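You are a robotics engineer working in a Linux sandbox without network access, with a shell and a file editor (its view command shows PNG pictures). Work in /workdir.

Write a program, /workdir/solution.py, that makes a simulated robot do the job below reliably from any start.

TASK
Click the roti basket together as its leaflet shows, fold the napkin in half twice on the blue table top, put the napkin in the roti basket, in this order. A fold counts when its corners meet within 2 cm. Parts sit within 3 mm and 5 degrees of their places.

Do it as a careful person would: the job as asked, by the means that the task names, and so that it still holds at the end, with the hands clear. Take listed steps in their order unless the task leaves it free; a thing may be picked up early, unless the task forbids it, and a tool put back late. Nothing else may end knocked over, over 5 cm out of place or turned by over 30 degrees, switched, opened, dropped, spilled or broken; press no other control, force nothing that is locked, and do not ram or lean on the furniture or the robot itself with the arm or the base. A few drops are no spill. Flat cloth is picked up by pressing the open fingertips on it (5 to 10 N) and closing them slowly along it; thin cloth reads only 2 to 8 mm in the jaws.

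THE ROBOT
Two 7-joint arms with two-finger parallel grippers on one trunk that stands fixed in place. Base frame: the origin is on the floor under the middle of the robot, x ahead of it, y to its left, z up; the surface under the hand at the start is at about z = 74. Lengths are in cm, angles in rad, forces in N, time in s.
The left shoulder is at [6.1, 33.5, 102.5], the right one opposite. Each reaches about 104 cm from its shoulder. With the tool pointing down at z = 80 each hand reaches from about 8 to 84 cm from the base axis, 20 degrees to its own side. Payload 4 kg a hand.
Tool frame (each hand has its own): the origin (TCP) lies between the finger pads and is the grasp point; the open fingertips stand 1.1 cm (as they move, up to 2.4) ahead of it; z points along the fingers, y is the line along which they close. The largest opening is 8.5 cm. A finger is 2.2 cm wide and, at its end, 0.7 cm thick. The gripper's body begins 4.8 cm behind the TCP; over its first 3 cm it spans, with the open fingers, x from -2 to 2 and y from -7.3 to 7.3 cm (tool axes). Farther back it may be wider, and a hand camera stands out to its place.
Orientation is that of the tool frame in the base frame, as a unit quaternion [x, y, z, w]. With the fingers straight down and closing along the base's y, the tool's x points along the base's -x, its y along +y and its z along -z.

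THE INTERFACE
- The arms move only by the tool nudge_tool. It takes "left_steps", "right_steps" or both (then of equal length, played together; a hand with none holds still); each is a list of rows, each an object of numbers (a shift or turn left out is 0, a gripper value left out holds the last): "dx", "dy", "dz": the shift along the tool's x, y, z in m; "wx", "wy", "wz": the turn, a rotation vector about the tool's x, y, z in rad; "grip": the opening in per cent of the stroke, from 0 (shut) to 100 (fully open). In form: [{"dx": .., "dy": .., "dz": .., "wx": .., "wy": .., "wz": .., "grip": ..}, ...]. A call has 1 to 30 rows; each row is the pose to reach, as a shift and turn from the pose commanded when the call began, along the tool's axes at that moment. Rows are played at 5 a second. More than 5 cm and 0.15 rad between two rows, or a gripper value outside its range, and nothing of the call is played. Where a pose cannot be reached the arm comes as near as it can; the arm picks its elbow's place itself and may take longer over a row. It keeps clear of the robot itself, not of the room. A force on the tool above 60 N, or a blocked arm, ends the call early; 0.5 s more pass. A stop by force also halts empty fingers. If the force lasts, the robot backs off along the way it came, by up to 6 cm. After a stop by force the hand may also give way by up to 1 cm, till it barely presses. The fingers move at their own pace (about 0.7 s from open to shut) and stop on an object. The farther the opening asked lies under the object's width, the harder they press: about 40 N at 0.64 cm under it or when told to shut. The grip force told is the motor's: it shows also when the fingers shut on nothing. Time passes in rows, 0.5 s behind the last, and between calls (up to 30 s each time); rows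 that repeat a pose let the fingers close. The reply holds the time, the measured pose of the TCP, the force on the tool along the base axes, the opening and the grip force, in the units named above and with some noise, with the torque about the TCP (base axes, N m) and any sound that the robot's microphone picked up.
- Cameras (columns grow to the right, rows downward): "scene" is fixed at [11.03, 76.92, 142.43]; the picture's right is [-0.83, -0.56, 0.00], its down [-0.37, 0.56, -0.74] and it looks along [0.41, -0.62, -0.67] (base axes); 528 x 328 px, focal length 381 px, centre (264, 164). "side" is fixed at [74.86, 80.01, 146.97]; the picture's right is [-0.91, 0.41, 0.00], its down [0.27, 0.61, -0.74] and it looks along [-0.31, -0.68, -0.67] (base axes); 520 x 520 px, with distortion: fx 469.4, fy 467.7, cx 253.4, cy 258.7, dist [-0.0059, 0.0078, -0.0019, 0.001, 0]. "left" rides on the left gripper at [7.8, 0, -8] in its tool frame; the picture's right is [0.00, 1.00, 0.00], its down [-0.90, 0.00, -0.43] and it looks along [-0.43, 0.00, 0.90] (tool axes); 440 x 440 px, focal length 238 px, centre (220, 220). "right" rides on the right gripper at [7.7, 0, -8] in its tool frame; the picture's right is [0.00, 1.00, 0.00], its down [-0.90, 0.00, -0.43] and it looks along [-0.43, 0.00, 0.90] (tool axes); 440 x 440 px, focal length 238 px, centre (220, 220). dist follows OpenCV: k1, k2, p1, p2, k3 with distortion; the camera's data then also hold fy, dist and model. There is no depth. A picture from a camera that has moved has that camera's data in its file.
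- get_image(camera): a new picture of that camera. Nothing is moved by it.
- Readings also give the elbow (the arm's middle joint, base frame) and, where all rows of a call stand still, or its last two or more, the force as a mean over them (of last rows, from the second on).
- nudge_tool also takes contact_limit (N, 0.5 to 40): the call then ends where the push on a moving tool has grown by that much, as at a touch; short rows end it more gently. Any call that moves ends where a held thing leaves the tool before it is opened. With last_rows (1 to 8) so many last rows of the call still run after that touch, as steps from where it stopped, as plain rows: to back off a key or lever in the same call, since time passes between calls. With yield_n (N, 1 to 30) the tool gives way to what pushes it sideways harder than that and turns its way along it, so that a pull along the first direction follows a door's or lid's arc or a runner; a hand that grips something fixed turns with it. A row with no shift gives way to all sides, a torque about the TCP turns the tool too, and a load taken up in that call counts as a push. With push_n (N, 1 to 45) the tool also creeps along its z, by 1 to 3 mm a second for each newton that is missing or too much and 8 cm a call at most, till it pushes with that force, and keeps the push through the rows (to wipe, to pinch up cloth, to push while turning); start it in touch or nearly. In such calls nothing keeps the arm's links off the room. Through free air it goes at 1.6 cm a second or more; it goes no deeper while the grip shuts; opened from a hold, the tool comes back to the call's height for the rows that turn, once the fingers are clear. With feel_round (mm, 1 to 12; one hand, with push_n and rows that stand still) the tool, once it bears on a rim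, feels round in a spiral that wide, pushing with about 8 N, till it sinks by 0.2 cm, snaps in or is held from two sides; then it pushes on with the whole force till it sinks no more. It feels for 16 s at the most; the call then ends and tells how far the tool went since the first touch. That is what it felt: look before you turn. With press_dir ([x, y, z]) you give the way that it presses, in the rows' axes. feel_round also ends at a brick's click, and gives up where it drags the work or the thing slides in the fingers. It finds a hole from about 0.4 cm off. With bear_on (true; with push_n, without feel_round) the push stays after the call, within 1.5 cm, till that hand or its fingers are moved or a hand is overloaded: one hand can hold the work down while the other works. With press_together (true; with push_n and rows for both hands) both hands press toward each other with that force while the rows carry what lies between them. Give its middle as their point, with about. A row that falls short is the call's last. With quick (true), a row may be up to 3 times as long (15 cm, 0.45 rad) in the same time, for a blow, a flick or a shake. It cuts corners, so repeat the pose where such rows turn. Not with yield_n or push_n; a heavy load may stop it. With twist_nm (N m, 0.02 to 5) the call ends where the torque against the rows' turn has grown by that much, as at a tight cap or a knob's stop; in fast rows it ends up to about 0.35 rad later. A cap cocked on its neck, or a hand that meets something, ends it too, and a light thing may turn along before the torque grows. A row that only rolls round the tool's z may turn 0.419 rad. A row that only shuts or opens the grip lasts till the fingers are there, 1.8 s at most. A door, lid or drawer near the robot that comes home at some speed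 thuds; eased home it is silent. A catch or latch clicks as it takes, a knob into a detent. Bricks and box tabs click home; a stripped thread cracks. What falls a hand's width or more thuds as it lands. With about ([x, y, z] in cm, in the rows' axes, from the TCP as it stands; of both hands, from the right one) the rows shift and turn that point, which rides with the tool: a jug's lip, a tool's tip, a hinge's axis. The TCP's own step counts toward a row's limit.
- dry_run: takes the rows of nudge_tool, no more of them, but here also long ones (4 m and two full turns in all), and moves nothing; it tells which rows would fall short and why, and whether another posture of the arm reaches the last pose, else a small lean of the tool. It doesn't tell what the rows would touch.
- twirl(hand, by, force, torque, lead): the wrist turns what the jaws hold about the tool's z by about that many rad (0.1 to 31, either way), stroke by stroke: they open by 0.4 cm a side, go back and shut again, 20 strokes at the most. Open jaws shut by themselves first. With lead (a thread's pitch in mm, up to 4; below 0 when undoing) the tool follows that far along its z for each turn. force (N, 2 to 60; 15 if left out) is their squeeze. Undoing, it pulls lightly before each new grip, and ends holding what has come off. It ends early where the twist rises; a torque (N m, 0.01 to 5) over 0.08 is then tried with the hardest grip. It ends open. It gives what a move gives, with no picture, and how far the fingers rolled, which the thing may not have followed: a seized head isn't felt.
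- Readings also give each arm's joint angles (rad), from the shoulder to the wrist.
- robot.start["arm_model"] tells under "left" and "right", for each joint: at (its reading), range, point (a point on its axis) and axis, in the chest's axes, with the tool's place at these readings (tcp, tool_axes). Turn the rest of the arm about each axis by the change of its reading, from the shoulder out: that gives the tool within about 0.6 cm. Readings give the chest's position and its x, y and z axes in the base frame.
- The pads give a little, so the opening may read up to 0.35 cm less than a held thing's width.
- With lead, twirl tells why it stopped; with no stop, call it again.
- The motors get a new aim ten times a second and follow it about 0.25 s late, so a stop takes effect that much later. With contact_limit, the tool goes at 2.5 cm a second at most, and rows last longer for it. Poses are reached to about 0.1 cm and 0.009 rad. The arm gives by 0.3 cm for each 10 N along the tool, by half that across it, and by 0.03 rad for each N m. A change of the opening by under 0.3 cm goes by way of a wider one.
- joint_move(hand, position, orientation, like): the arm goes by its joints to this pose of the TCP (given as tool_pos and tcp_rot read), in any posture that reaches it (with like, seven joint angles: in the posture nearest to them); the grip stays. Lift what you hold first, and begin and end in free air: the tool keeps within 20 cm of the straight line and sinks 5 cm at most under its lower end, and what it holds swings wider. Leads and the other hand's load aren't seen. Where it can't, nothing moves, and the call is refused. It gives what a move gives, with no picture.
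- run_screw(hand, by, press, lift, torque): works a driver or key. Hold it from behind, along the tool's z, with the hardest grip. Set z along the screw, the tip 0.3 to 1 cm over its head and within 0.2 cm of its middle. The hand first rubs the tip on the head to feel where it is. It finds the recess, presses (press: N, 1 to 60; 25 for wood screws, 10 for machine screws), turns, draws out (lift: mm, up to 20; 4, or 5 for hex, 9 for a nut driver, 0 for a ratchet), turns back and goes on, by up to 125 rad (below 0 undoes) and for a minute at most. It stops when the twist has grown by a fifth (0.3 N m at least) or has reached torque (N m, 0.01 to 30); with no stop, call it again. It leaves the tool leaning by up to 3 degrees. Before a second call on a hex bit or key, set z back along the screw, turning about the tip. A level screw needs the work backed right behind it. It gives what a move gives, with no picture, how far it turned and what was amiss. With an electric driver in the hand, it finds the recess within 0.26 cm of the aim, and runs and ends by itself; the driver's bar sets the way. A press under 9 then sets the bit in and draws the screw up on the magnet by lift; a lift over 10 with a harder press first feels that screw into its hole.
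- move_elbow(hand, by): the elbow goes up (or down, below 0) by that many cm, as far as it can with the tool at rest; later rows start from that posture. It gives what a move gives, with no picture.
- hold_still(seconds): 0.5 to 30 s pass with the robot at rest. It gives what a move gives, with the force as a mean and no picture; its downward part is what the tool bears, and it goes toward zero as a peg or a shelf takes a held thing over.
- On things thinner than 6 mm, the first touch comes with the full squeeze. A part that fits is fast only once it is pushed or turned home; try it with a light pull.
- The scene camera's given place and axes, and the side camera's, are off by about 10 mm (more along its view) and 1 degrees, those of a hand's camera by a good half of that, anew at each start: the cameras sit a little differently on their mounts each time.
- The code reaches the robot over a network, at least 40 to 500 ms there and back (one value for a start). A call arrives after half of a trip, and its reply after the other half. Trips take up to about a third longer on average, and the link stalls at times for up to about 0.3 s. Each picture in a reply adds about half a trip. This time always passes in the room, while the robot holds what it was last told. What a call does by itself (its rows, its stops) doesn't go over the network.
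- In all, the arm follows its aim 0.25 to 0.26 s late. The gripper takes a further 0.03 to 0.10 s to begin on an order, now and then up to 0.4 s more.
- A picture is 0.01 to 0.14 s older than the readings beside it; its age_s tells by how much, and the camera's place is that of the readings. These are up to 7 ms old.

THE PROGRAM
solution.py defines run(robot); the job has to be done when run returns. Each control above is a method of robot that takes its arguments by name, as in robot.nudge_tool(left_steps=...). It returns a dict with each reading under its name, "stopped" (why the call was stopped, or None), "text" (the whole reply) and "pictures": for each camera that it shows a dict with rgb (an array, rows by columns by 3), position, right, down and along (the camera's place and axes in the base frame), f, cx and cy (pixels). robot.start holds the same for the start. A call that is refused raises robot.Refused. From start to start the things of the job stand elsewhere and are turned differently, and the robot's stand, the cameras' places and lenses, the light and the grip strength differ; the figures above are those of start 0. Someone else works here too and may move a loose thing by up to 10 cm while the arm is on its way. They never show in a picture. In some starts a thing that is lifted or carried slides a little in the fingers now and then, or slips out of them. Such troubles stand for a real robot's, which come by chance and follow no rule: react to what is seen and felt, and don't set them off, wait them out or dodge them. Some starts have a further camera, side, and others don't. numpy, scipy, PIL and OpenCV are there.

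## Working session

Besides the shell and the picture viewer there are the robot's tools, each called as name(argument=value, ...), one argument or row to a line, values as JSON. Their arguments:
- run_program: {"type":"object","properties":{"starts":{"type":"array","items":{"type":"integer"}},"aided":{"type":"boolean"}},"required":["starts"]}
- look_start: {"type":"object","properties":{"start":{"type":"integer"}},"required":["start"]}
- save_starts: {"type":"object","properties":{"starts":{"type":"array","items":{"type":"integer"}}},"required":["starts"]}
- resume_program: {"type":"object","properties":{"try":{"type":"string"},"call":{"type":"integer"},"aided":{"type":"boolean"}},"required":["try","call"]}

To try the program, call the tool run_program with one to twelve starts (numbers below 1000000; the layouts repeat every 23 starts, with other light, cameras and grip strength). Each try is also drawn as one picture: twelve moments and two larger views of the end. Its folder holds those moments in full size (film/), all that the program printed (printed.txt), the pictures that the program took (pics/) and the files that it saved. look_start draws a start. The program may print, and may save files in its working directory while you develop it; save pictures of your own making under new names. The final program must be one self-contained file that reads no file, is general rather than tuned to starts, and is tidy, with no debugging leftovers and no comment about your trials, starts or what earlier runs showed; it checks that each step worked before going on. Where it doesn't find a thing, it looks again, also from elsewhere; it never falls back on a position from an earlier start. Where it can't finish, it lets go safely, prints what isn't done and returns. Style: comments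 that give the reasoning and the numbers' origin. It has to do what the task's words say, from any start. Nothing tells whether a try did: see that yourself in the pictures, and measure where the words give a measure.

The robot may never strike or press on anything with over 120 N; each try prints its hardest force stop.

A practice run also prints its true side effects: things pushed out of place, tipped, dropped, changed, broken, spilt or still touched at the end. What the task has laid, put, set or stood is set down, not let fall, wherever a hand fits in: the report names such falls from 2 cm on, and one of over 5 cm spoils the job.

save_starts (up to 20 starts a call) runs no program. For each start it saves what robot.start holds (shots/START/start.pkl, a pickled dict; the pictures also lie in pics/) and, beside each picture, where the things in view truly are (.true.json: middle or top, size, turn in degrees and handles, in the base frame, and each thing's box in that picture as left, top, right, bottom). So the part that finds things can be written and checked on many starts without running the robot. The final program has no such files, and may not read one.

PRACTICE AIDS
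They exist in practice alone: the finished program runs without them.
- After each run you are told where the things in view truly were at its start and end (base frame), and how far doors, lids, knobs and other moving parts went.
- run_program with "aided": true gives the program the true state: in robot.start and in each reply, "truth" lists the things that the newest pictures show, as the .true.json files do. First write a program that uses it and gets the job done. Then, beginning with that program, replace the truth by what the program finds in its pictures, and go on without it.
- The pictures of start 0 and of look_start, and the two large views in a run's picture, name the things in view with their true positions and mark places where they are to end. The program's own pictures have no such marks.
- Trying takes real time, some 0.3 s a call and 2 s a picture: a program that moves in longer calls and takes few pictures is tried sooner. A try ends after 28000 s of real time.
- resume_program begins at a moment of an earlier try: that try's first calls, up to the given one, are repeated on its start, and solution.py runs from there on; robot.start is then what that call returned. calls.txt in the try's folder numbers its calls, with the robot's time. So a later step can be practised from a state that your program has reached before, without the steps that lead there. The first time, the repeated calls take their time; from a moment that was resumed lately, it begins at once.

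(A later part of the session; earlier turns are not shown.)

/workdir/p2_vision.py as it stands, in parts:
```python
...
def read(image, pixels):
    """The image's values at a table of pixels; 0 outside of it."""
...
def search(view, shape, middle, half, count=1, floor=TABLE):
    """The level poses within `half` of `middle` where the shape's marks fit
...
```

View /workdir/v.png

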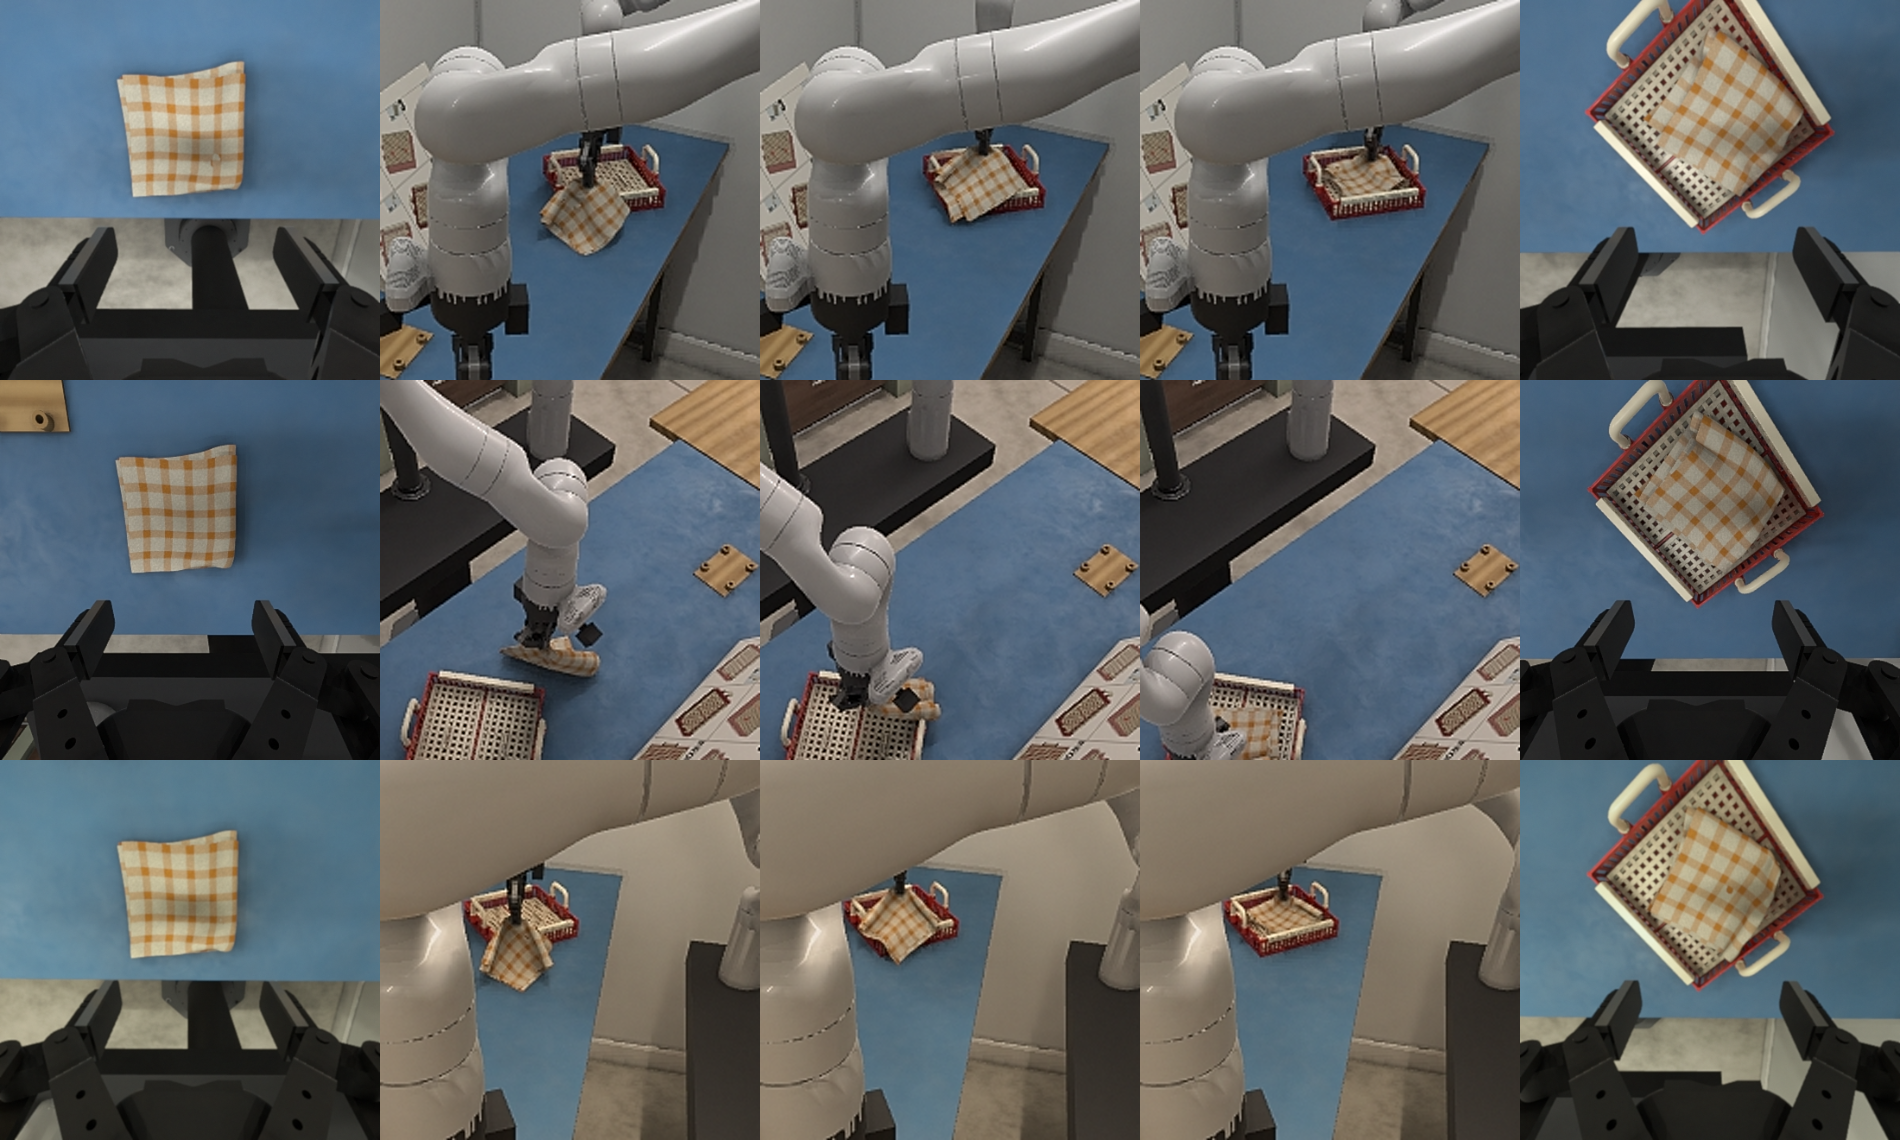

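```bash
cd /workdir && cat > t60.py <<'E'
import glob,re,sys,numpy as np
np.set_printoptions(precision=1,suppress=True,linewidth=220,sign=' ')
R=[]
for r in sys.argv[1:]:
  for f in glob.glob(f'runs/{r}_start*/log.txt'):
    s=int(f.split('start')[1].split('/')[0].split('_')[0])
    L=open(f).read().splitlines(); g=lambda tag:[np.array(eval(re.search(r'\[\[.*?\]\]',l).group())) for l in L if l.startswith('NAP '+tag)]
    f1,f2=g('fold1'),g('fold2')
    if not f2: continue
    a,b=f1[0],f2[0]; t=np.array([-1,1,0])/2**.5; rr=np.array([1,1,0])/2**.5
    k=[i for i,l in enumerate(L) if l.startswith('NAP fold1')][0]
    c=[np.array(eval(re.search(r'\[\[.*?\]\]',l).group())) for l in L[k:] if l.startswith('NAP carry')][0]
    ops=[l.split('op')[-1] for l in L if l.startswith('NAP pinch')][0]
    top=[l.split('top')[1].split()[0] for l in L if l.startswith(('NAP pinch','NAP fold'))][:3]
    n=[l for l in L if l.startswith('== napkin')][-1]; v=[np.array(x.split(),float) for x in re.findall(r'\[(.*?)\]',n)]
    yaw=np.degrees(np.arctan2(*(v[1]-v[2])[1::-1]))-90
    R.append((s%23,r,f"{s%23:2d} {r} {s:3d} yaw {yaw:4.1f} at {v[0][:2]} f1 D-A {(a[3]-a[0])[:2]} C-B {(a[2]-a[1])[:2]} | tCB {(c[2]-c[1])@t:4.1f} {(b[2]-b[1])@t:4.1f} tBA {(c[1]-c[0])@t:4.1f} {(b[1]-b[0])@t:4.1f} rBA {(b[1]-b[0])@rr:4.1f} max {max(np.linalg.norm(x-y) for x in b for y in b):.1f} top {' '.join(top)}{ops}"))
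for x in sorted(R): print(x[2])
E
python t60.py 038 047 048 049 052
```

```text
 1 038   1 yaw -113.7 at [ 62.6   2. ] f1 D-A [-0.5 -0.3] C-B [ 0.7 -0.1] | tCB  1.6  1.0 tBA -1.0 -0.4 rBA -0.6 max 1.1 top 75.6 76.2 76.7 [0.19, 0.2]
 3 047   3 yaw  1.7 at [ 62.1   7.6] f1 D-A [-0.8 -0.1] C-B [ 0.4 -0.1] | tCB  1.1  0.9 tBA  0.1  0.2 rBA -0.2 max 1.1 top 75.6 76.2 76.1 [0.16, 0.16]
 3 048   3 yaw  1.5 at [ 62.1   7.5] f1 D-A [-0.8 -0.2] C-B [ 0.3 -0.1] | tCB  1.1  0.6 tBA -0.8 -0.4 rBA -0.4 max 1.0 top 75.6 76.1 76.3 [0.16, 0.15]
 3 049   3 yaw  1.9 at [ 62.    7.5] f1 D-A [-0.8 -0.3] C-B [ 0.3 -0.1] | tCB  1.1  0.6 tBA -0.7 -0.3 rBA -0.4 max 0.8 top 75.6 76.1 76.5 [0.17, 0.14]
 6 038   6 yaw -98.1 at [ 65.8  20.6] f1 D-A [-0.3 -0.7] C-B [ 1.5 -1. ] | tCB  3.2  1.8 tBA -1.3 -0.0 rBA -1.0 max 2.4 top 75.5 75.9 76.7 [0.19, 0.16]
 6 047   6 yaw  0.9 at [ 66.4   5.5] f1 D-A [-0.7 -0.3] C-B [ 0.3 -0.1] | tCB  0.9  0.6 tBA -0.8 -0.6 rBA -0.6 max 1.0 top 75.6 76.1 76.4 [0.2, 0.16]
 6 048   6 yaw  1.4 at [ 66.3   5.5] f1 D-A [-0.8 -0.3] C-B [ 0.4 -0.1] | tCB  1.1  0.8 tBA -1.1 -0.8 rBA -0.4 max 1.2 top 75.6 76.3 76.5 [0.17, 0.17]
 6 049   6 yaw  1.0 at [ 66.4   5.6] f1 D-A [-0.8 -0.1] C-B [ 0.4 -0.1] | tCB  1.3  0.9 tBA -0.5 -0.1 rBA -0.5 max 1.0 top 75.5 76.2 76.4 [0.17, 0.19]
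 7 038   7 yaw -111.0 at [ 54.4  10. ] f1 D-A [-0.4 -0.4] C-B [ 0.2 -0.3] | tCB  2.1  1.3 tBA -0.4  0.4 rBA -0.1 max 1.8 top 75.5 76.0 76.0 [0.2, 0.26]
 7 047   7 yaw -2.6 at [53.8 -5.1] f1 D-A [-0.9 -0.2] C-B [ 0.3 -0.1] | tCB  1.7  1.0 tBA -0.7 -0.1 rBA -0.6 max 1.0 top 75.6 76.1 76.3 [0.21, 0.22]
 7 048   7 yaw -3.1 at [53.7 -5.1] f1 D-A [-0.8 -0.1] C-B [ 0.4  0. ] | tCB  1.1  0.6 tBA -0.7 -0.3 rBA -0.4 max 0.9 top 75.6 76.2 76.3 [0.19, 0.19]
 7 049   7 yaw -2.9 at [53.7 -5.1] f1 D-A [-0.8 -0.2] C-B [ 0.3 -0.1] | tCB  1.6  1.0 tBA -0.6  0.0 rBA -0.3 max 1.0 top 75.6 76.2 76.3 [0.21, 0.19]
 8 047   8 yaw  3.4 at [55.6 -6.1] f1 D-A [-0.6 -0.4] C-B [ 0.3 -0.1] | tCB  1.4  0.9 tBA -0.5  0.0 rBA -0.3 max 1.0 top 75.6 76.3 76.2 [0.2, 0.21]
 8 048   8 yaw  3.5 at [55.6 -6. ] f1 D-A [-0.8 -0.2] C-B [ 0.3 -0.1] | tCB  2.3  1.1 tBA -1.0  0.1 rBA -0.5 max 1.3 top 75.6 76.2 76.3 [0.19, 0.2]
 8 049   8 yaw  3.7 at [55.6 -6. ] f1 D-A [-0.8 -0.3] C-B [ 0.2 -0.2] | tCB  1.1  0.9 tBA -0.2  0.0 rBA -0.4 max 1.0 top 75.6 76.2 76.3 [0.2, 0.18]
 9 047   9 yaw  1.8 at [62.1 -7.6] f1 D-A [-0.7 -0.3] C-B [ 0.3 -0.1] | tCB  1.3  0.6 tBA -0.8 -0.1 rBA -0.3 max 0.8 top 75.6 76.1 76.3 [0.21, 0.21]
 9 048   9 yaw  2.4 at [62.2 -7.9] f1 D-A [-1.   0.1] C-B [ 0.6  0.2] | tCB  0.9  0.2 tBA -0.3  0.4 rBA -0.4 max 1.2 top 75.5 75.6 76.2 [0.01, 0.19]
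 9 049   9 yaw  1.7 at [62.  -7.7] f1 D-A [-0.7 -0.3] C-B [ 0.5 -0.1] | tCB  1.2  0.8 tBA -0.9 -0.7 rBA -0.7 max 1.2 top 75.6 76.2 76.8 [0.19, 0.21]
10 052 401 yaw  1.7 at [46.9 -2.5] f1 D-A [-0.3 -0.4] C-B [ 0.2 -0.2] | tCB  2.0  1.1 tBA -0.4  0.6 rBA -0.6 max 1.6 top 75.5 76.0 75.9 [0.16, 0.14]
11 038  11 yaw -113.4 at [ 55.1   4.9] f1 D-A [-2.2 -1.1] C-B [ 0.3 -0.7] | tCB  1.7  0.8 tBA -2.8 -1.4 rBA -0.7 max 3.3 top 75.5 76.1 76.9 [0.31, 0.2]
11 047  11 yaw  5.0 at [ 56.5 -10.2] f1 D-A [-0.7 -0.2] C-B [ 0.3 -0.1] | tCB  1.1  0.8 tBA -0.8 -0.6 rBA -0.6 max 1.0 top 75.6 76.2 76.4 [0.23, 0.19]
11 048  11 yaw  4.7 at [ 56.5 -10.1] f1 D-A [-0.3 -0.6] C-B [ 0.3 -0.5] | tCB  1.1  0.8 tBA -1.8 -1.5 rBA -0.4 max 1.8 top 75.6 76.2 76.3 [0.41, 0.2]
11 049  11 yaw  4.5 at [ 56.6 -10.1] f1 D-A [-0.6 -0.3] C-B [ 0.3 -0.1] | tCB  1.1  0.6 tBA -1.0 -0.7 rBA -0.7 max 1.2 top 75.6 76.1 76.5 [0.19, 0.19]
11 052 402 yaw  4.7 at [ 56.5 -10. ] f1 D-A [-0.6 -0.2] C-B [ 0.3 -0.1] | tCB  1.1  0.7 tBA -0.7 -0.4 rBA -0.4 max 1.0 top 75.6 76.1 76.3 [0.18, 0.21]
12 038  12 yaw -113.2 at [ 51.4   7.7] f1 D-A [ 2.8 -1.8] C-B [ 0.5 -1.7] | tCB  3.2  2.9 tBA -3.1 -2.7 rBA -0.1 max 3.3 top 75.7 76.5 76.3 [0.26, 0.2]
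12 047  12 yaw  2.0 at [52.1 -7.4] f1 D-A [-0.7 -0.4] C-B [ 0.3 -0.3] | tCB  1.6  1.0 tBA -1.3 -0.7 rBA -0.6 max 1.1 top 75.6 76.0 76.6 [0.21, 0.22]
12 048  12 yaw  1.9 at [52.1 -7.5] f1 D-A [-0.9 -0.2] C-B [ 0.4 -0.1] | tCB  1.1  0.9 tBA -0.5 -0.4 rBA -0.2 max 1.0 top 75.5 76.4 76.2 [0.2, 0.18]
12 052 403 yaw  1.7 at [51.8 -7.7] f1 D-A [-0.6 -0.3] C-B [ 0.3 -0.1] | tCB  2.4  1.0 tBA -0.8  0.6 rBA -0.3 max 1.6 top 75.6 76.3 76.0 [0.18, 0.14]
13 052 404 yaw  1.6 at [ 61.9 -12.5] f1 D-A [-0.4 -0.5] C-B [ 0.2 -0.2] | tCB  1.8  1.0 tBA -1.1 -0.4 rBA -0.4 max 1.0 top 75.5 76.2 76.3 [0.49, 0.2]
14 038  14 yaw -107.0 at [ 56.3  12.7] f1 D-A [ 2.  1.] C-B [ 5.8  0.1] | tCB  2.8  3.0 tBA -1.7 -1.9 rBA -0.4 max 4.4 top 75.6 76.5 77.7 [0.19, 0.22]
14 047  14 yaw  1.5 at [57.  -2.5] f1 D-A [-0.8 -0.2] C-B [ 0.3  0. ] | tCB  1.2  0.9 tBA -0.4 -0.1 rBA -0.1 max 1.0 top 75.6 76.3 76.1 [0.17, 0.15]
14 048  14 yaw  1.9 at [56.9 -2.5] f1 D-A [-0.8 -0.3] C-B [ 0.3 -0.2] | tCB  1.6  1.2 tBA -0.7 -0.4 rBA -0.5 max 1.2 top 75.6 76.2 76.3 [0.14, 0.15]
14 049  14 yaw  1.7 at [56.9 -2.5] f1 D-A [-0.8 -0.2] C-B [ 0.4 -0.1] | tCB  2.2  1.2 tBA -0.5  0.4 rBA -0.4 max 1.7 top 75.5 76.2 76.1 [0.13, 0.15]
14 052 405 yaw  1.5 at [57.  -2.5] f1 D-A [-0.6 -0.2] C-B [ 0.3  0. ] | tCB  0.8  0.7 tBA -0.6 -0.6 rBA -0.1 max 1.1 top 75.6 76.2 76.1 [0.19, 0.22]
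15 038  15 yaw -106.7 at [ 51.6  14.3] f1 D-A [-0.2 -0.6] C-B [ 1.6 -0.8] | tCB  3.2  2.3 tBA -0.6  0.1 rBA -0.6 max 3.0 top 75.5 75.8 76.5 [0.2, 0.15]
15 047  15 yaw  2.0 at [52.1 -0.8] f1 D-A [-0.6 -0.4] C-B [ 0.2 -0.3] | tCB  1.2  1.0 tBA -0.2  0.0 rBA -0.4 max 1.1 top 75.6 76.2 76.2 [0.2, 0.2]
15 048  15 yaw  2.0 at [52.2 -0.8] f1 D-A [-0.5 -0.4] C-B [ 0.3 -0.2] | tCB  1.1  0.8 tBA -1.3 -1.1 rBA -0.4 max 1.5 top 75.6 76.0 76.3 [0.22, 0.19]
15 049  15 yaw  1.8 at [52.1 -0.7] f1 D-A [-0.8 -0.3] C-B [ 0.3 -0.1] | tCB  1.4  0.8 tBA -0.9 -0.4 rBA -0.5 max 1.0 top 75.6 76.2 76.3 [0.2, 0.2]
15 052 406 yaw  2.1 at [52.2 -0.8] f1 D-A [-0.4 -0.5] C-B [ 0.2  0.1] | tCB  1.7  1.1 tBA -0.5  0.1 rBA -0.4 max 1.3 top 75.6 76.2 76.2 [0.21, 0.18]
16 038  16 yaw -108.4 at [ 55.1  12.5] f1 D-A [ 2.6 -1.3] C-B [ 0.3 -1.3] | tCB  3.3  2.5 tBA -4.5 -3.5 rBA  0.0 max 3.5 top 75.5 76.3 76.2 [0.22, 0.21]
16 047  16 yaw -6.1 at [53.8 -2.5] f1 D-A [-0.6 -0.4] C-B [ 0.4 -0.2] | tCB  1.6  0.8 tBA -1.2 -0.6 rBA -0.7 max 1.0 top 75.5 76.1 76.6 [0.21, 0.2]
16 048  16 yaw -6.0 at [53.7 -2.5] f1 D-A [-0.6  0. ] C-B [ 3.   0.1] | tCB  2.3  2.4 tBA -1.1 -0.6 rBA -1.8 max 3.0 top 75.5 75.9 76.7 [0.2, 0.21]
16 049  16 yaw -6.2 at [53.8 -2.5] f1 D-A [-0.5 -0.3] C-B [ 2.5 -0.2] | tCB  1.9  1.6 tBA  0.1  0.4 rBA -1.2 max 2.3 top 75.6 76.2 76.7 [0.21, 0.19]
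16 052 407 yaw -4.6 at [53.9 -2.6] f1 D-A [-0.3 -0.6] C-B [ 0.1  0. ] | tCB  2.5  2.3 tBA -1.0  0.1 rBA -0.3 max 2.6 top 75.6 76.1 76.0 [0.19, 0.15]
17 038  17 yaw -109.7 at [ 61.3   7.7] f1 D-A [-0.4 -0.4] C-B [ 0.2 -0.4] | tCB  1.9  1.1 tBA -1.1 -0.3 rBA -0.3 max 1.3 top 75.5 76.1 76.1 [0.22, 0.23]
17 052 408 yaw  1.6 at [62.  -7.4] f1 D-A [-0.6 -0.2] C-B [ 0.3 -0.1] | tCB  1.2  0.8 tBA -0.8 -0.4 rBA -0.3 max 1.0 top 75.6 76.2 76.2 [0.16, 0.15]
18 052 409 yaw  1.5 at [46.9 -7.6] f1 D-A [-0.5 -0.3] C-B [ 0.3  0.1] | tCB  0.8  0.7 tBA -0.5 -0.5 rBA -0.1 max 1.1 top 75.6 76.2 76.1 [0.19, 0.22]
19 052 410 yaw  1.7 at [57.  -7.7] f1 D-A [-0.6 -0.3] C-B [ 0.3 -0.1] | tCB  1.5  0.8 tBA -0.9 -0.3 rBA -0.6 max 0.9 top 75.6 76.0 76.2 [0.19, 0.17]
20 038  20 yaw -104.9 at [ 46.2  17.8] f1 D-A [-0.4 -0.4] C-B [ 0.3 -0.3] | tCB  1.3  0.9 tBA -1.0 -0.6 rBA -0.4 max 1.1 top 75.5 76.2 77.0 [0.21, 0.21]
20 047  20 yaw  2.4 at [ 46.9   2.5] f1 D-A [-0.9 -0.3] C-B [ 0.2 -0.1] | tCB  1.1  1.0 tBA -0.2 -0.1 rBA -0.5 max 1.0 top 75.6 76.2 76.3 [0.21, 0.21]
20 048  20 yaw  2.2 at [ 46.8   2.6] f1 D-A [-0.7 -0.3] C-B [ 0.2 -0.2] | tCB  1.9  1.4 tBA -0.8 -0.4 rBA -0.6 max 1.5 top 75.6 76.2 76.5 [0.2, 0.22]
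20 049  20 yaw  2.5 at [ 46.9   2.6] f1 D-A [-0.8 -0.3] C-B [ 0.2 -0.2] | tCB  2.4  1.3 tBA -1.0  0.1 rBA -0.3 max 1.4 top 75.6 76.1 76.1 [0.2, 0.21]
20 052 411 yaw  1.8 at [ 46.9   2.4] f1 D-A [-0.3 -0.6] C-B [ 0.2  0. ] | tCB  0.9  0.6 tBA -0.6 -0.3 rBA -0.3 max 0.7 top 75.6 76.2 76.2 [0.17, 0.2]
21 038  21 yaw -115.2 at [ 46.4   7.6] f1 D-A [-0.4 -0.4] C-B [ 0.2 -0.4] | tCB  1.2  0.9 tBA -0.2  0.1 rBA -0.2 max 1.3 top 75.6 76.3 76.1 [0.19, 0.19]
22 038  22 yaw -107.1 at [ 56.4  12.5] f1 D-A [-0.6 -0.4] C-B [ 0.3 -0.3] | tCB  1.3  1.0 tBA -0.6 -0.4 rBA -0.6 max 1.0 top 75.5 76.3 76.5 [0.19, 0.22]
22 047  22 yaw  1.9 at [57.  -2.6] f1 D-A [-0.7 -0.3] C-B [ 0.4 -0.2] | tCB  1.1  0.8 tBA -0.9 -0.6 rBA -0.6 max 1.1 top 75.6 76.3 76.3 [0.2, 0.2]
22 048  22 yaw  1.5 at [57.  -2.7] f1 D-A [-0.6 -0.4] C-B [ 0.4 -0.2] | tCB  1.7  0.7 tBA -1.2 -0.4 rBA -0.5 max 0.9 top 75.5 76.2 76.4 [0.18, 0.18]
22 049  22 yaw  1.8 at [57.  -2.6] f1 D-A [-0.8 -0.3] C-B [ 0.4 -0.2] | tCB  2.1  1.1 tBA -1.1 -0.1 rBA -0.6 max 1.2 top 75.6 76.0 76.3 [0.21, 0.21]
```

```bash
cd /workdir && cat tr.py; ls runs/049_start6 | tail -22; grep -c . runs/049_start6/calls.txt; ls -la --time-style=full-iso runs/049_start6/solution.py runs/049_start*/film.png | awk '{print $7,$9}' | cut -c1-8,19-; ls -la --time-style=full-iso runs/04[12]_start*/solution.py runs/04[12]_start*/film.png | awk '{print $7,$9}' | cut -c1-8,19- | sort | sed -n '1p;24p;25p;$p'
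```

```text
def trace(F,tag):
    r=F.arms.robot.get_image(camera='left'); D.n+=1; cv2.imwrite(f"{D.n:03d}_tr.png",r['pictures']['left']['rgb'][...,::-1])
    t=([t for t in r['truth'] if t['name']=='napkin'] or [truth_nap(F)])[0]; c=np.array(t['own_corners']); tip=F.arms.pose('right').point([0,0,TIP]); r=unit((c.mean(0)-tip)*[1,1,0]); tg=np.cross(UP,r); e=c[1:]-c[0]
    print(f"TR {tag:>6} max {max(np.linalg.norm(a-b) for a in c for b in c):.1f} t",(e@tg).round(1),'r',(e@r).round(1),'z',(c[:,2]-74).round(1),'az',round(azimuth(r)),f"L {np.linalg.norm(c[0]-tip):.1f}")
def transfer(F,V):
    scene,arms,hand,g=F.scene,F.arms,'right',V.get; print('VAR',V); state(F,'flat')
    scene.locate(scene.hide_seated(scene.look_down(hand,scene.basket.p,30)),BASKET,scene.basket)
    F.retried(F.scoop)
    start=at_height(arms.pose(hand).point([0,0,TIP]),TABLE); first,last=45,90+g('skew',20)+wrap(scene.basket.yaw,180); H=g('H',12.5); back=g('back',0); end=g('end',-7.5); roll=g('roll',0)
    arms.travel('left',Pose(start+[-2,24,20],down(-85,70)),STROKE)
    tool=lambda p,z,trail=last,lean=0,roll=0:tips_at(p+z*UP,turn(heading(trail),roll)@down(trail-90,lean,trail))
    before=lambda cm:at_height(scene.basket.p,TABLE)+cm*heading(last)+g('side',-0.5)*heading(last-90)
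    arms.go(hand,tool(start-DIAGONAL,2.5,first,10),tool((start+before(18))/2,min(8,H-1.5),(first+2*last)/3,5+back/2,roll/2),tool(before(18),min(H,12),last,back,roll),step=1.2); trace(F,'18')
    zs=lambda s:np.interp(s,[end,end+3.5,g('s1',4),14,18],[3.7,6.3,H,H,min(H,12)])
    for ss in ((14,11),(6,),(4,2,0),(-2,end+3.5),(end,)):
        arms.go(hand,*[tool(before(s),zs(s),last,back,roll*np.interp(s,[end,2],[0,1])) for s in ss],step=g('step',1.1)); trace(F,f'{ss[-1]:.0f}')
    P=arms.pose(hand); arms.play({hand:[P]*2},grip=2.5); arms.go(hand,P.backed(3),tool(before(-3),16),step=1)
    state(F,'end'); scene.look_down(hand,scene.basket.p,30)
def pipeline(robot,last):
    start_log(); scene=Scene(Arms(robot)); A,F=Assembly(scene),Folding(scene)
    for st in (scene.first_look,lambda:A.install(GRIDS),lambda:A.install(TRIMS),lambda:A.move_basket(places(scene)[1]),lambda:A.install(HANDLES),lambda:(F.fold(places(scene)[0]),last(F))):
        try: st()
        except Exception as e:
            traceback.print_exc(file=sys.stdout); print('FAIL',e)
            try: withdraw(scene)
            except Exception: traceback.print_exc(file=sys.stdout)
    withdraw(scene); final(scene); print('DONE',scene.arms.reply['t'])
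def final(scene):
    T={}
    for cam in('scene','left','right'):
        r=scene.arms.robot.get_image(camera=cam)
        for t in r.get('truth') or []:
            if 'centre' in t: T[t['name'],tuple(t['centre'])]=t
    B=[t for t in T.values() if t['name']=='roti basket']
    for part in(GRIDS,TRIMS,HANDLES):
        for t in T.values():
            if B and t['name']==NAME[part.shape.name]:
                e=min(((tpose(B[0])@seat).inverse()@tpose(t) for seat in part.seats),key=lambda e:np.linalg.norm(e.p)); print('FINAL',part.shape.name,e.p,round(wrap(e.yaw,180)),t['tilt'])
069_carry.png
070_fold2.png
071_look_down_r.pkl
071_look_down_r.png
072_look_down_r.pkl
072_look_down_r.png
073_pinch.png
074_tr.png
075_tr.png
076_tr.png
077_tr.png
078_tr.png
079_tr.png
080_look_down_r.pkl
080_look_down_r.png
calls.txt
film
film.png
log.txt
pics
printed.txt
solution.py
290
00:00:00 runs/049_start11/film.png
00:00:00 runs/049_start12/film.png
00:00:00 runs/049_start14/film.png
00:00:00 runs/049_start15/film.png
00:00:00 runs/049_start16/film.png
00:00:00 runs/049_start20/film.png
00:00:00 runs/049_start22/film.png
00:00:00 runs/049_start3/film.png
00:00:00 runs/049_start6/film.png
06:01:17 runs/049_start6/solution.py
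00:00:00 runs/049_start7/film.png
00:00:00 runs/049_start8/film.png
00:00:00 runs/049_start9/film.png
00:00:00 runs/041_start0/film.png
00:00:00 runs/042_start8/film.png
03:52:58 runs/041_start7/solution.py
04:17:22 runs/042_start8/solution.py
```

```bash
cd /workdir && python - <<'E'
import cv2,glob,numpy as np
rows=[]
for s in (6,11,16):
    d=f'runs/049_start{s}/'
    f=sorted(glob.glob(d+'*.png')); f=[x for x in f if 'film' not in x][-9:]
    print([x.split('/')[-1] for x in f])
E
```

```text
['072_look_down_r.png', '073_pinch.png', '074_tr.png', '075_tr.png', '076_tr.png', '077_tr.png', '078_tr.png', '079_tr.png', '080_look_down_r.png']
['067_look_down_r.png', '068_pinch.png', '069_tr.png', '070_tr.png', '071_tr.png', '072_tr.png', '073_tr.png', '074_tr.png', '075_look_down_r.png']
['070_look_down_r.png', '071_pinch.png', '072_tr.png', '073_tr.png', '074_tr.png', '075_tr.png', '076_tr.png', '077_tr.png', '078_look_down_r.png']
```

```bash
cd /workdir && python - <<'E'
import cv2,glob,numpy as np
rows=[]
for s in (6,11,16,3):
    d=f'runs/049_start{s}/'
    f=sorted(glob.glob(d+'*_tr.png'))
    rows.append(np.hstack([cv2.resize(cv2.imread(x)[30:290,90:350],(320,320),interpolation=cv2.INTER_CUBIC) for x in f]))
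cv2.imwrite('v.png',np.vstack(rows))
E
```

```text
(no output)
```

View /workdir/v.png

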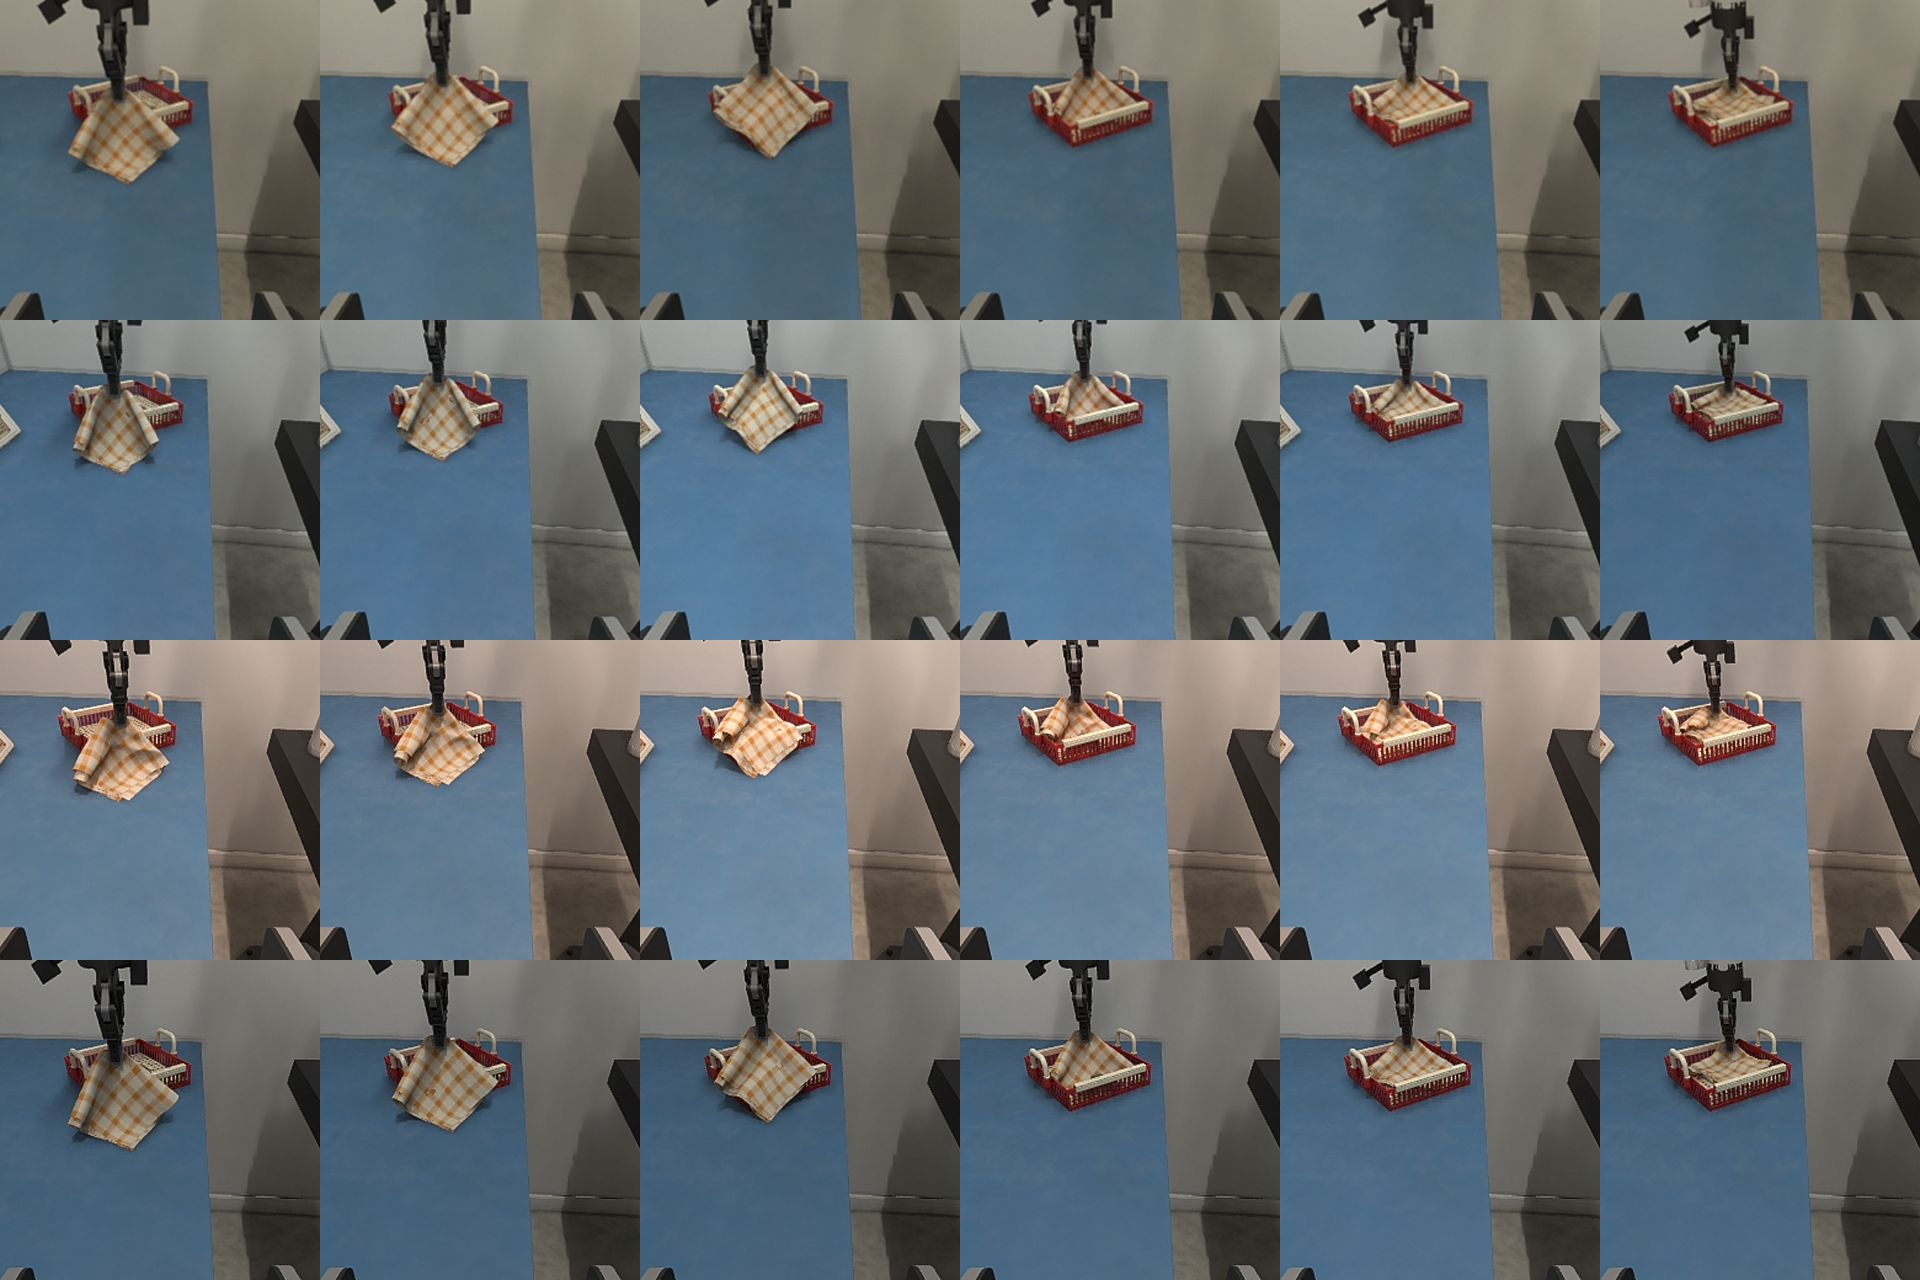

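```bash
cd /workdir && tail -32 runs/052_start408/calls.txt | cut -c1-220; python - <<'E'
import cv2,glob,numpy as np
rows=[]
for s in (401,403,406,408,409,411,402,404,405,407,410):
    d=f'runs/052_start{s}/'
    f=sorted(glob.glob(d+'*_carry.png'))[-3:-1]
    rows.append(np.vstack([cv2.imread(x)[:260,140:460] for x in f]))
rows.append(rows[0]*0)
cv2.imwrite('v.png',np.vstack([np.hstack(rows[:6]),np.hstack(rows[6:])]))
E
```

```text
509 881.4 s nudge_tool
510 883.6 s nudge_tool
511 885.4 s nudge_tool
512 886.8 s nudge_tool
513 886.9 s get_image
514 890.7 s nudge_tool
515 890.8 s get_image
516 895.3 s nudge_tool
517 895.4 s get_image
518 898.0 s nudge_tool
519 898.8 s nudge_tool
520 900.0 s nudge_tool
521 902.2 s nudge_tool
522 906.0 s nudge_tool
523 907.0 s nudge_tool
524 907.1 s get_image
525 912.0 s nudge_tool
526 914.1 s nudge_tool
527 914.2 s get_image
528 917.5 s nudge_tool
529 917.6 s get_image
530 920.9 s nudge_tool
531 921.0 s get_image
532 922.0 s nudge_tool
533 925.8 s nudge_tool
534 927.2 s nudge_tool
535 927.3 s get_image
536 930.0 s nudge_tool
537 930.1 s get_image
538 930.3 s get_image
539 930.4 s get_image
540 930.6 s get_image
```

View /workdir/v.png

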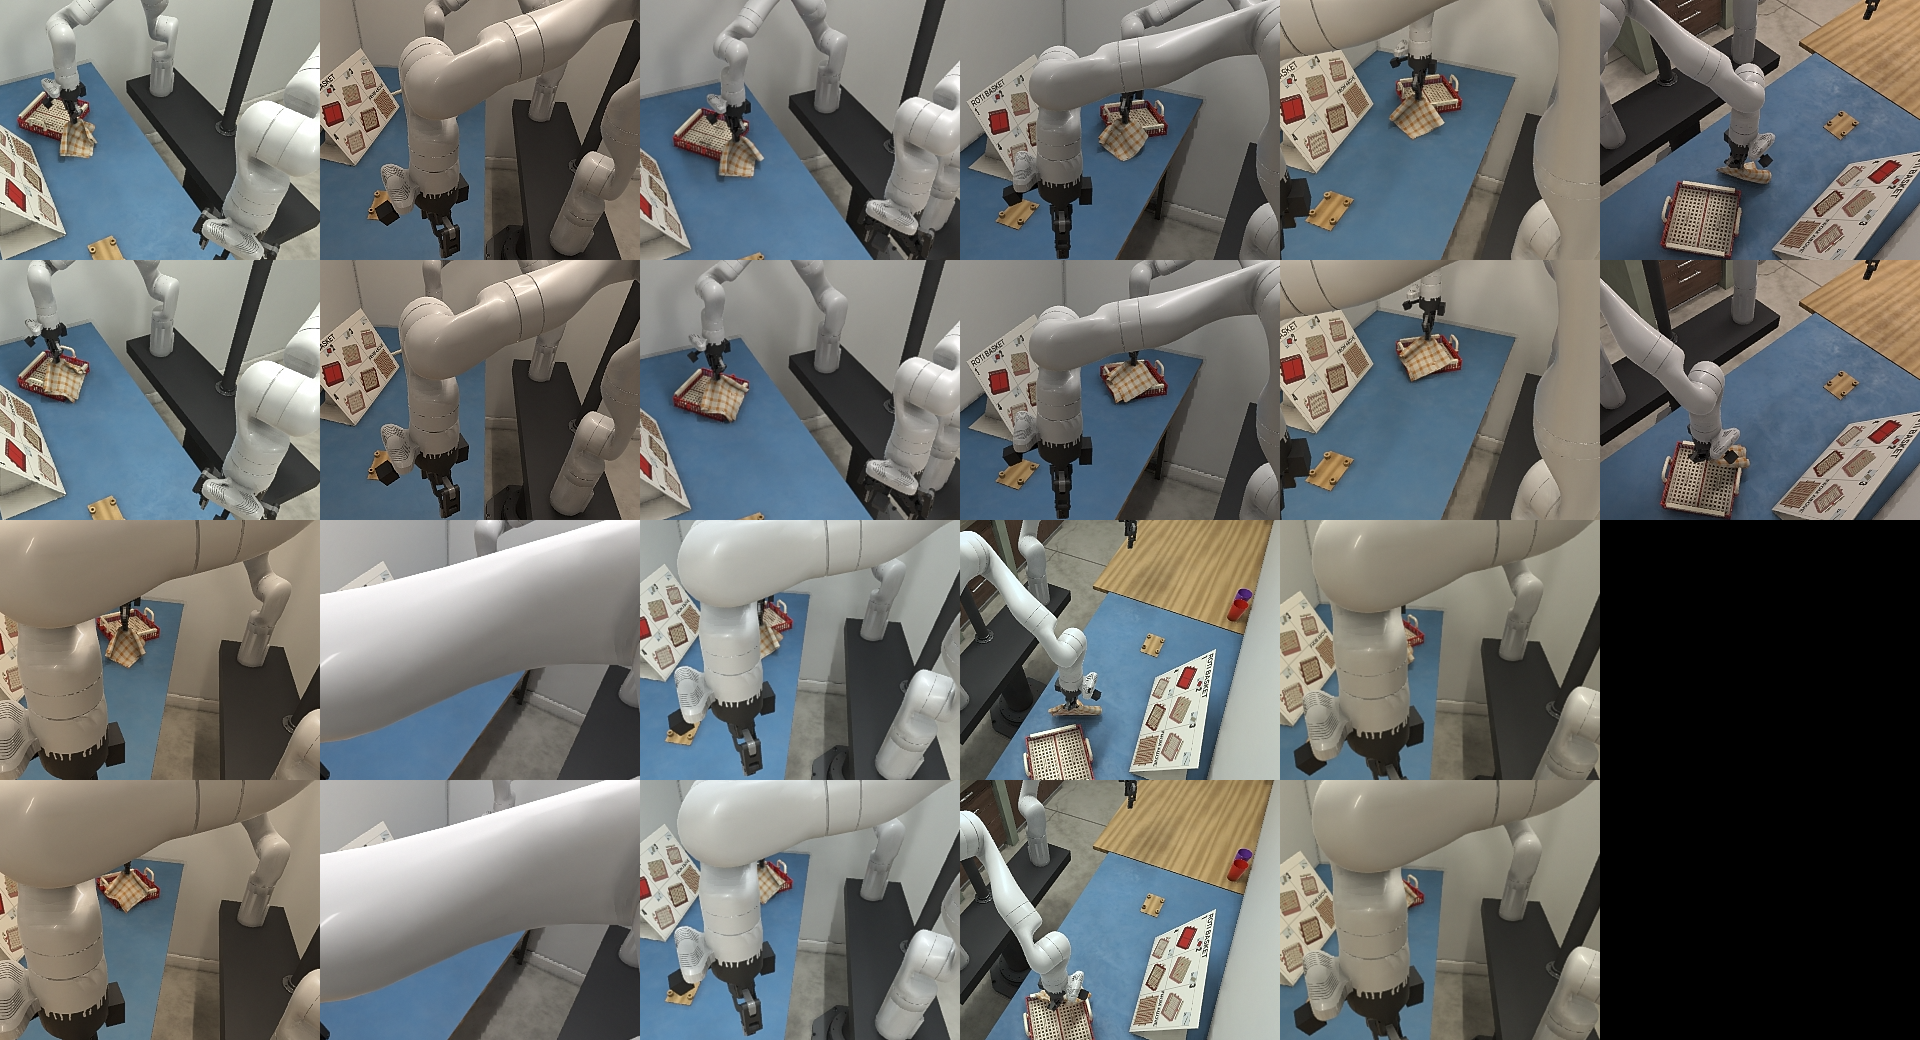

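```bash
cd /workdir && d=$(ls -d runs/031_start* | head -1); tail -42 $d/solution.py | cut -c1-260; for d in runs/031_start*; do echo "# $d"; grep -h '^VAR\|^ST' $d/log.txt $d/printed.txt 2>/dev/null | cut -c1-150 | tail -8; done | head -120
```

```text
    S={'left':tips_at(ml-ins*u,down(yaw)),'right':tips_at(mr+ins*u,down(yaw+180))}
    a.move_both({h:S[h].shifted(5*UP) for h in S},grip=W)
    pinch(a,S,W,n=12); a.nudge(left_steps=[{}]*2,right_steps=[{}]*2)
    lay(a,S,d,O,[(0,17,0),(21,0.6,0)]); release(a,[g],d)
    a.move(g,Pose([42,44,94],down(80))); c1=nap(a,'f1')
    R0=S[h].R; r=np.linalg.norm(ml-mr)/2-ins
    def at(t,z): return tips_at(O+turn(UP,t)@(-u)*(np.sqrt(r*r-max(0,z-1.6)**2)+dr*t/180)+z*UP,turn(UP,t)@R0)
    def go(*K,n=6): a.play({h:[at(*(np.array(k0)+f*(np.array(k1)-k0))) for k0,k1 in zip(K,K[1:]) for f in np.linspace(0,1,2+int(max(abs(k1[0]-k0[0])/n,abs(k1[1]-k0[1])/(n/4))))[1:]]})
    E=(end,1.6); go((0,0.7),(15,4),(45,6),(135,6),(end-15,4),E); c2=nap(a,'a0')
    M=at(*E).point([0,0,TIP]); R=at(*E).R
    T=lambda s,z,t=0,w=0:tips_at(at_height(M,74+z)+d*s+w*u,turn(np.cross(UP,-d),-t)@R)
    a.move(h,T(0,1.6),T(0,1.6),grip=1.5); a.move(h,T(0.5,3),T(1,6),step=0.8)
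    if flatten:
        a.move(h,T(-1,5),grip=0); a.move(h,T(-0.5,2.5),T(1.3,1.0),step=0.6); a.nudge(right_steps=[{}]*8,push_n=3)
        P=a.pose(h); a.play({h:[P.shifted(d*f) for f in np.linspace(0.2,1.2,6)]},push_n=2)
        a.move(h,a.pose(h).shifted(6*UP),step=1.5)
    c4=nap(a,'pr'); print('RES',0,end,ins,dr,*c2.ravel(),*c4.ravel())
    a.move(h,Pose(O-d*2+22*UP,down(0))); shot(a,h,'over')
    return u,d,c4
def main(robot,k):
    a=Arms(robot); h='right'; V=k//2; O=np.array([39,8,74.])
    u,d,c4=twofold(a,O,end=(179,181)[k%2])
    K=np.array(tru(a,'napkin')[0]['corners']); nose=np.sort((K-O)@u)[:2].mean(); print('K',K.tolist(),nose)
    O=O+nose*u+d*((c4[0]-O)@d+12.6)
    e,inw,th,b={0:(O-5.5*d,u,5,3.3),1:(O-5.5*d,u,12,3),2:(O+1.0*d+0.3*u,unit(u-d),10,4.2),3:(O-9.5*d,u,12,3.5),4:(O-5.5*d,u,12,3.5),5:(O+2*d+7*u,-d,12,4)}[V]
    if V==1:
        Q=tips_at(O+12*u-5.5*d+1.2*UP,down(90,-20)); a.move('left',Q.shifted(5*UP),grip=0); a.move('left',Q); a.nudge(left_steps=[{}]*8,push_n=6,bear_on=True)
    P=scoop(a,h,e,inw,th,b); op=a.opening(h)
    if V==1: a.move('left',Q.shifted(5*UP),Pose([42,44,94],down(80)))
    c5=nap(a,'pin3'); print('RES',1,V,op,k,*c4.ravel(),*c5.ravel())
    Bk=flat(50.5,-26.1,-97); H=7
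    T=lambda s,w,z,th,y=0:tips_at(Bk.point([s,w,z]),down(-7+y,th,83+y))
    if V==2: K1=[T(-19,-2,H-1,th,-10),T(-12,1,H,th,5),T(-4,1,H,th/2,-10)]; K2=[T(2,-2.5,5,0,-35),T(6.5,-6.5,2.5,0,-45)]
    elif V==5: K1=[T(-28,-14,4,th,-50),T(-18,-4,H-1,th,-20),T(-12,0,H,th),T(-4,0,H-0.5,th/2)]; K2=[T(2,0,5,0),T(6,0,2.5,0)]
    elif V==4: K1=[T(-18,0,H-1,0),T(-12,0,H,-15),T(-4,0,H-0.5,-30)]; K2=[T(2,0,5,-40),T(6,0,2.5,-40)]
    else:
        w=3*(V==3); K1=[T(-18,w,H-1,th),T(-12,w,H,th),T(-4,w,H-0.5,th/2)]; K2=[T(2,w,5,0),T(6,w,2.5,0)]
    a.move(h,P.shifted(3*UP-2*inw),*K1[:-2],step=1.2); c6=nap(a,'lift3'); print('RES',2,V,op,k,*c5.ravel(),*c6.ravel())
    a.move(h,*K1[-2:],step=1.2); c7=nap(a,'rim3')
    a.move(h,*K2,step=1.2); c8=nap(a,'laid3')
    a.move(h,K2[-1],K2[-1],grip=2.5); a.move(h,K2[-1].backed(3),T(4,0,15,0),step=1); c9=nap(a,'f3'); shot(a,h,'f3r')
    print('RES',3,V,op,k,*c4.ravel(),*c9.ravel())
# runs/031_start120
# runs/031_start143
# runs/031_start166
# runs/031_start189
# runs/031_start212
# runs/031_start235
# runs/031_start258
# runs/031_start28
# runs/031_start5
# runs/031_start51
# runs/031_start74
# runs/031_start97
```

```bash
cd /workdir && ls runs/031_start235; grep -h '^RES' runs/031_start{235,258}/*.txt | python -c "
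import sys,numpy as np
np.set_printoptions(precision=1,suppress=True,linewidth=200)
for l in sys.stdin:
    w=l.split(); v=np.array(w[5:],float).reshape(2,4,3); print(w[1:5],v[0,0],(v[0,1:]-v[0,0]).ravel(),'->',v[1,0],(v[1,1:]-v[1,0]).ravel())
"; python -c "import mujoco; print(mujoco.__version__)"
```

```text
a0.pkl
a0.png
calls.txt
f1.pkl
f1.png
f3.pkl
f3.png
f3r.pkl
f3r.png
film
film.png
laid3.pkl
laid3.png
lift3.pkl
lift3.png
log.txt
over.pkl
over.png
pics
pin3.pkl
pin3.png
pr.pkl
pr.png
printed.txt
rim3.pkl
rim3.png
solution.py
['0', '179', '3', '0'] [51.6 24.  74.1] [ 0.4 -1.1  0.3 -0.6  0.3  0.1 -0.7 -0.3  0.1] -> [50.2 24.6 74.1] [ 0.  -0.7  0.3 -0.5  0.3  0.1 -0.6 -0.3  0.1]
['1', '5', '0.66', '10'] [50.2 24.6 74.1] [ 0.  -0.7  0.3 -0.5  0.3  0.1 -0.6 -0.3  0.1] -> [52.9 23.7 74.1] [-0.8 -0.9  0.4 -0.5  0.4  0.1 -0.6 -0.2  0.1]
['2', '5', '0.66', '10'] [52.9 23.7 74.1] [-0.8 -0.9  0.4 -0.5  0.4  0.1 -0.6 -0.2  0.1] -> [43.9  3.3 74.1] [ 0.6 -1.8  0.4 -0.6 -0.7  0.   0.1 -0.8  0.1]
['3', '5', '0.66', '10'] [50.2 24.6 74.1] [ 0.  -0.7  0.3 -0.5  0.3  0.1 -0.6 -0.3  0.1] -> [ 43.7 -19.   74.5] [-0.1 -2.2  0.3 -1.2 -1.7  0.  -0.1 -1.6  0. ]
['0', '181', '3', '0'] [51.4 24.2 74.1] [-0.3 -0.5  0.3 -1.8  1.1  0.  -0.8 -0.4  0.1] -> [50.2 24.6 74.1] [-1.1  0.2  0.3 -1.7  1.   0.  -0.8 -0.4  0.1]
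['1', '5', '0.18', '11'] [50.2 24.6 74.1] [-1.1  0.2  0.3 -1.7  1.   0.  -0.8 -0.4  0.1] -> [54.  23.6 74.1] [-2.5  0.3  0.3 -1.6  1.2  0.  -0.7 -0.2  0.1]
['2', '5', '0.18', '11'] [54.  23.6 74.1] [-2.5  0.3  0.3 -1.6  1.2  0.  -0.7 -0.2  0.1] -> [46.2  9.2 74.1] [-1.  -8.   0.3 -2.  -6.7  0.1 -0.1 -0.9  0.1]
['3', '5', '0.18', '11'] [50.2 24.6 74.1] [-1.1  0.2  0.3 -1.7  1.   0.  -0.8 -0.4  0.1] -> [ 51.6 -20.1  80.1] [-3.2  1.6 -5.4 -4.3  1.3 -5.5 -0.7 -1.7 -5.3]
3.10.0
```

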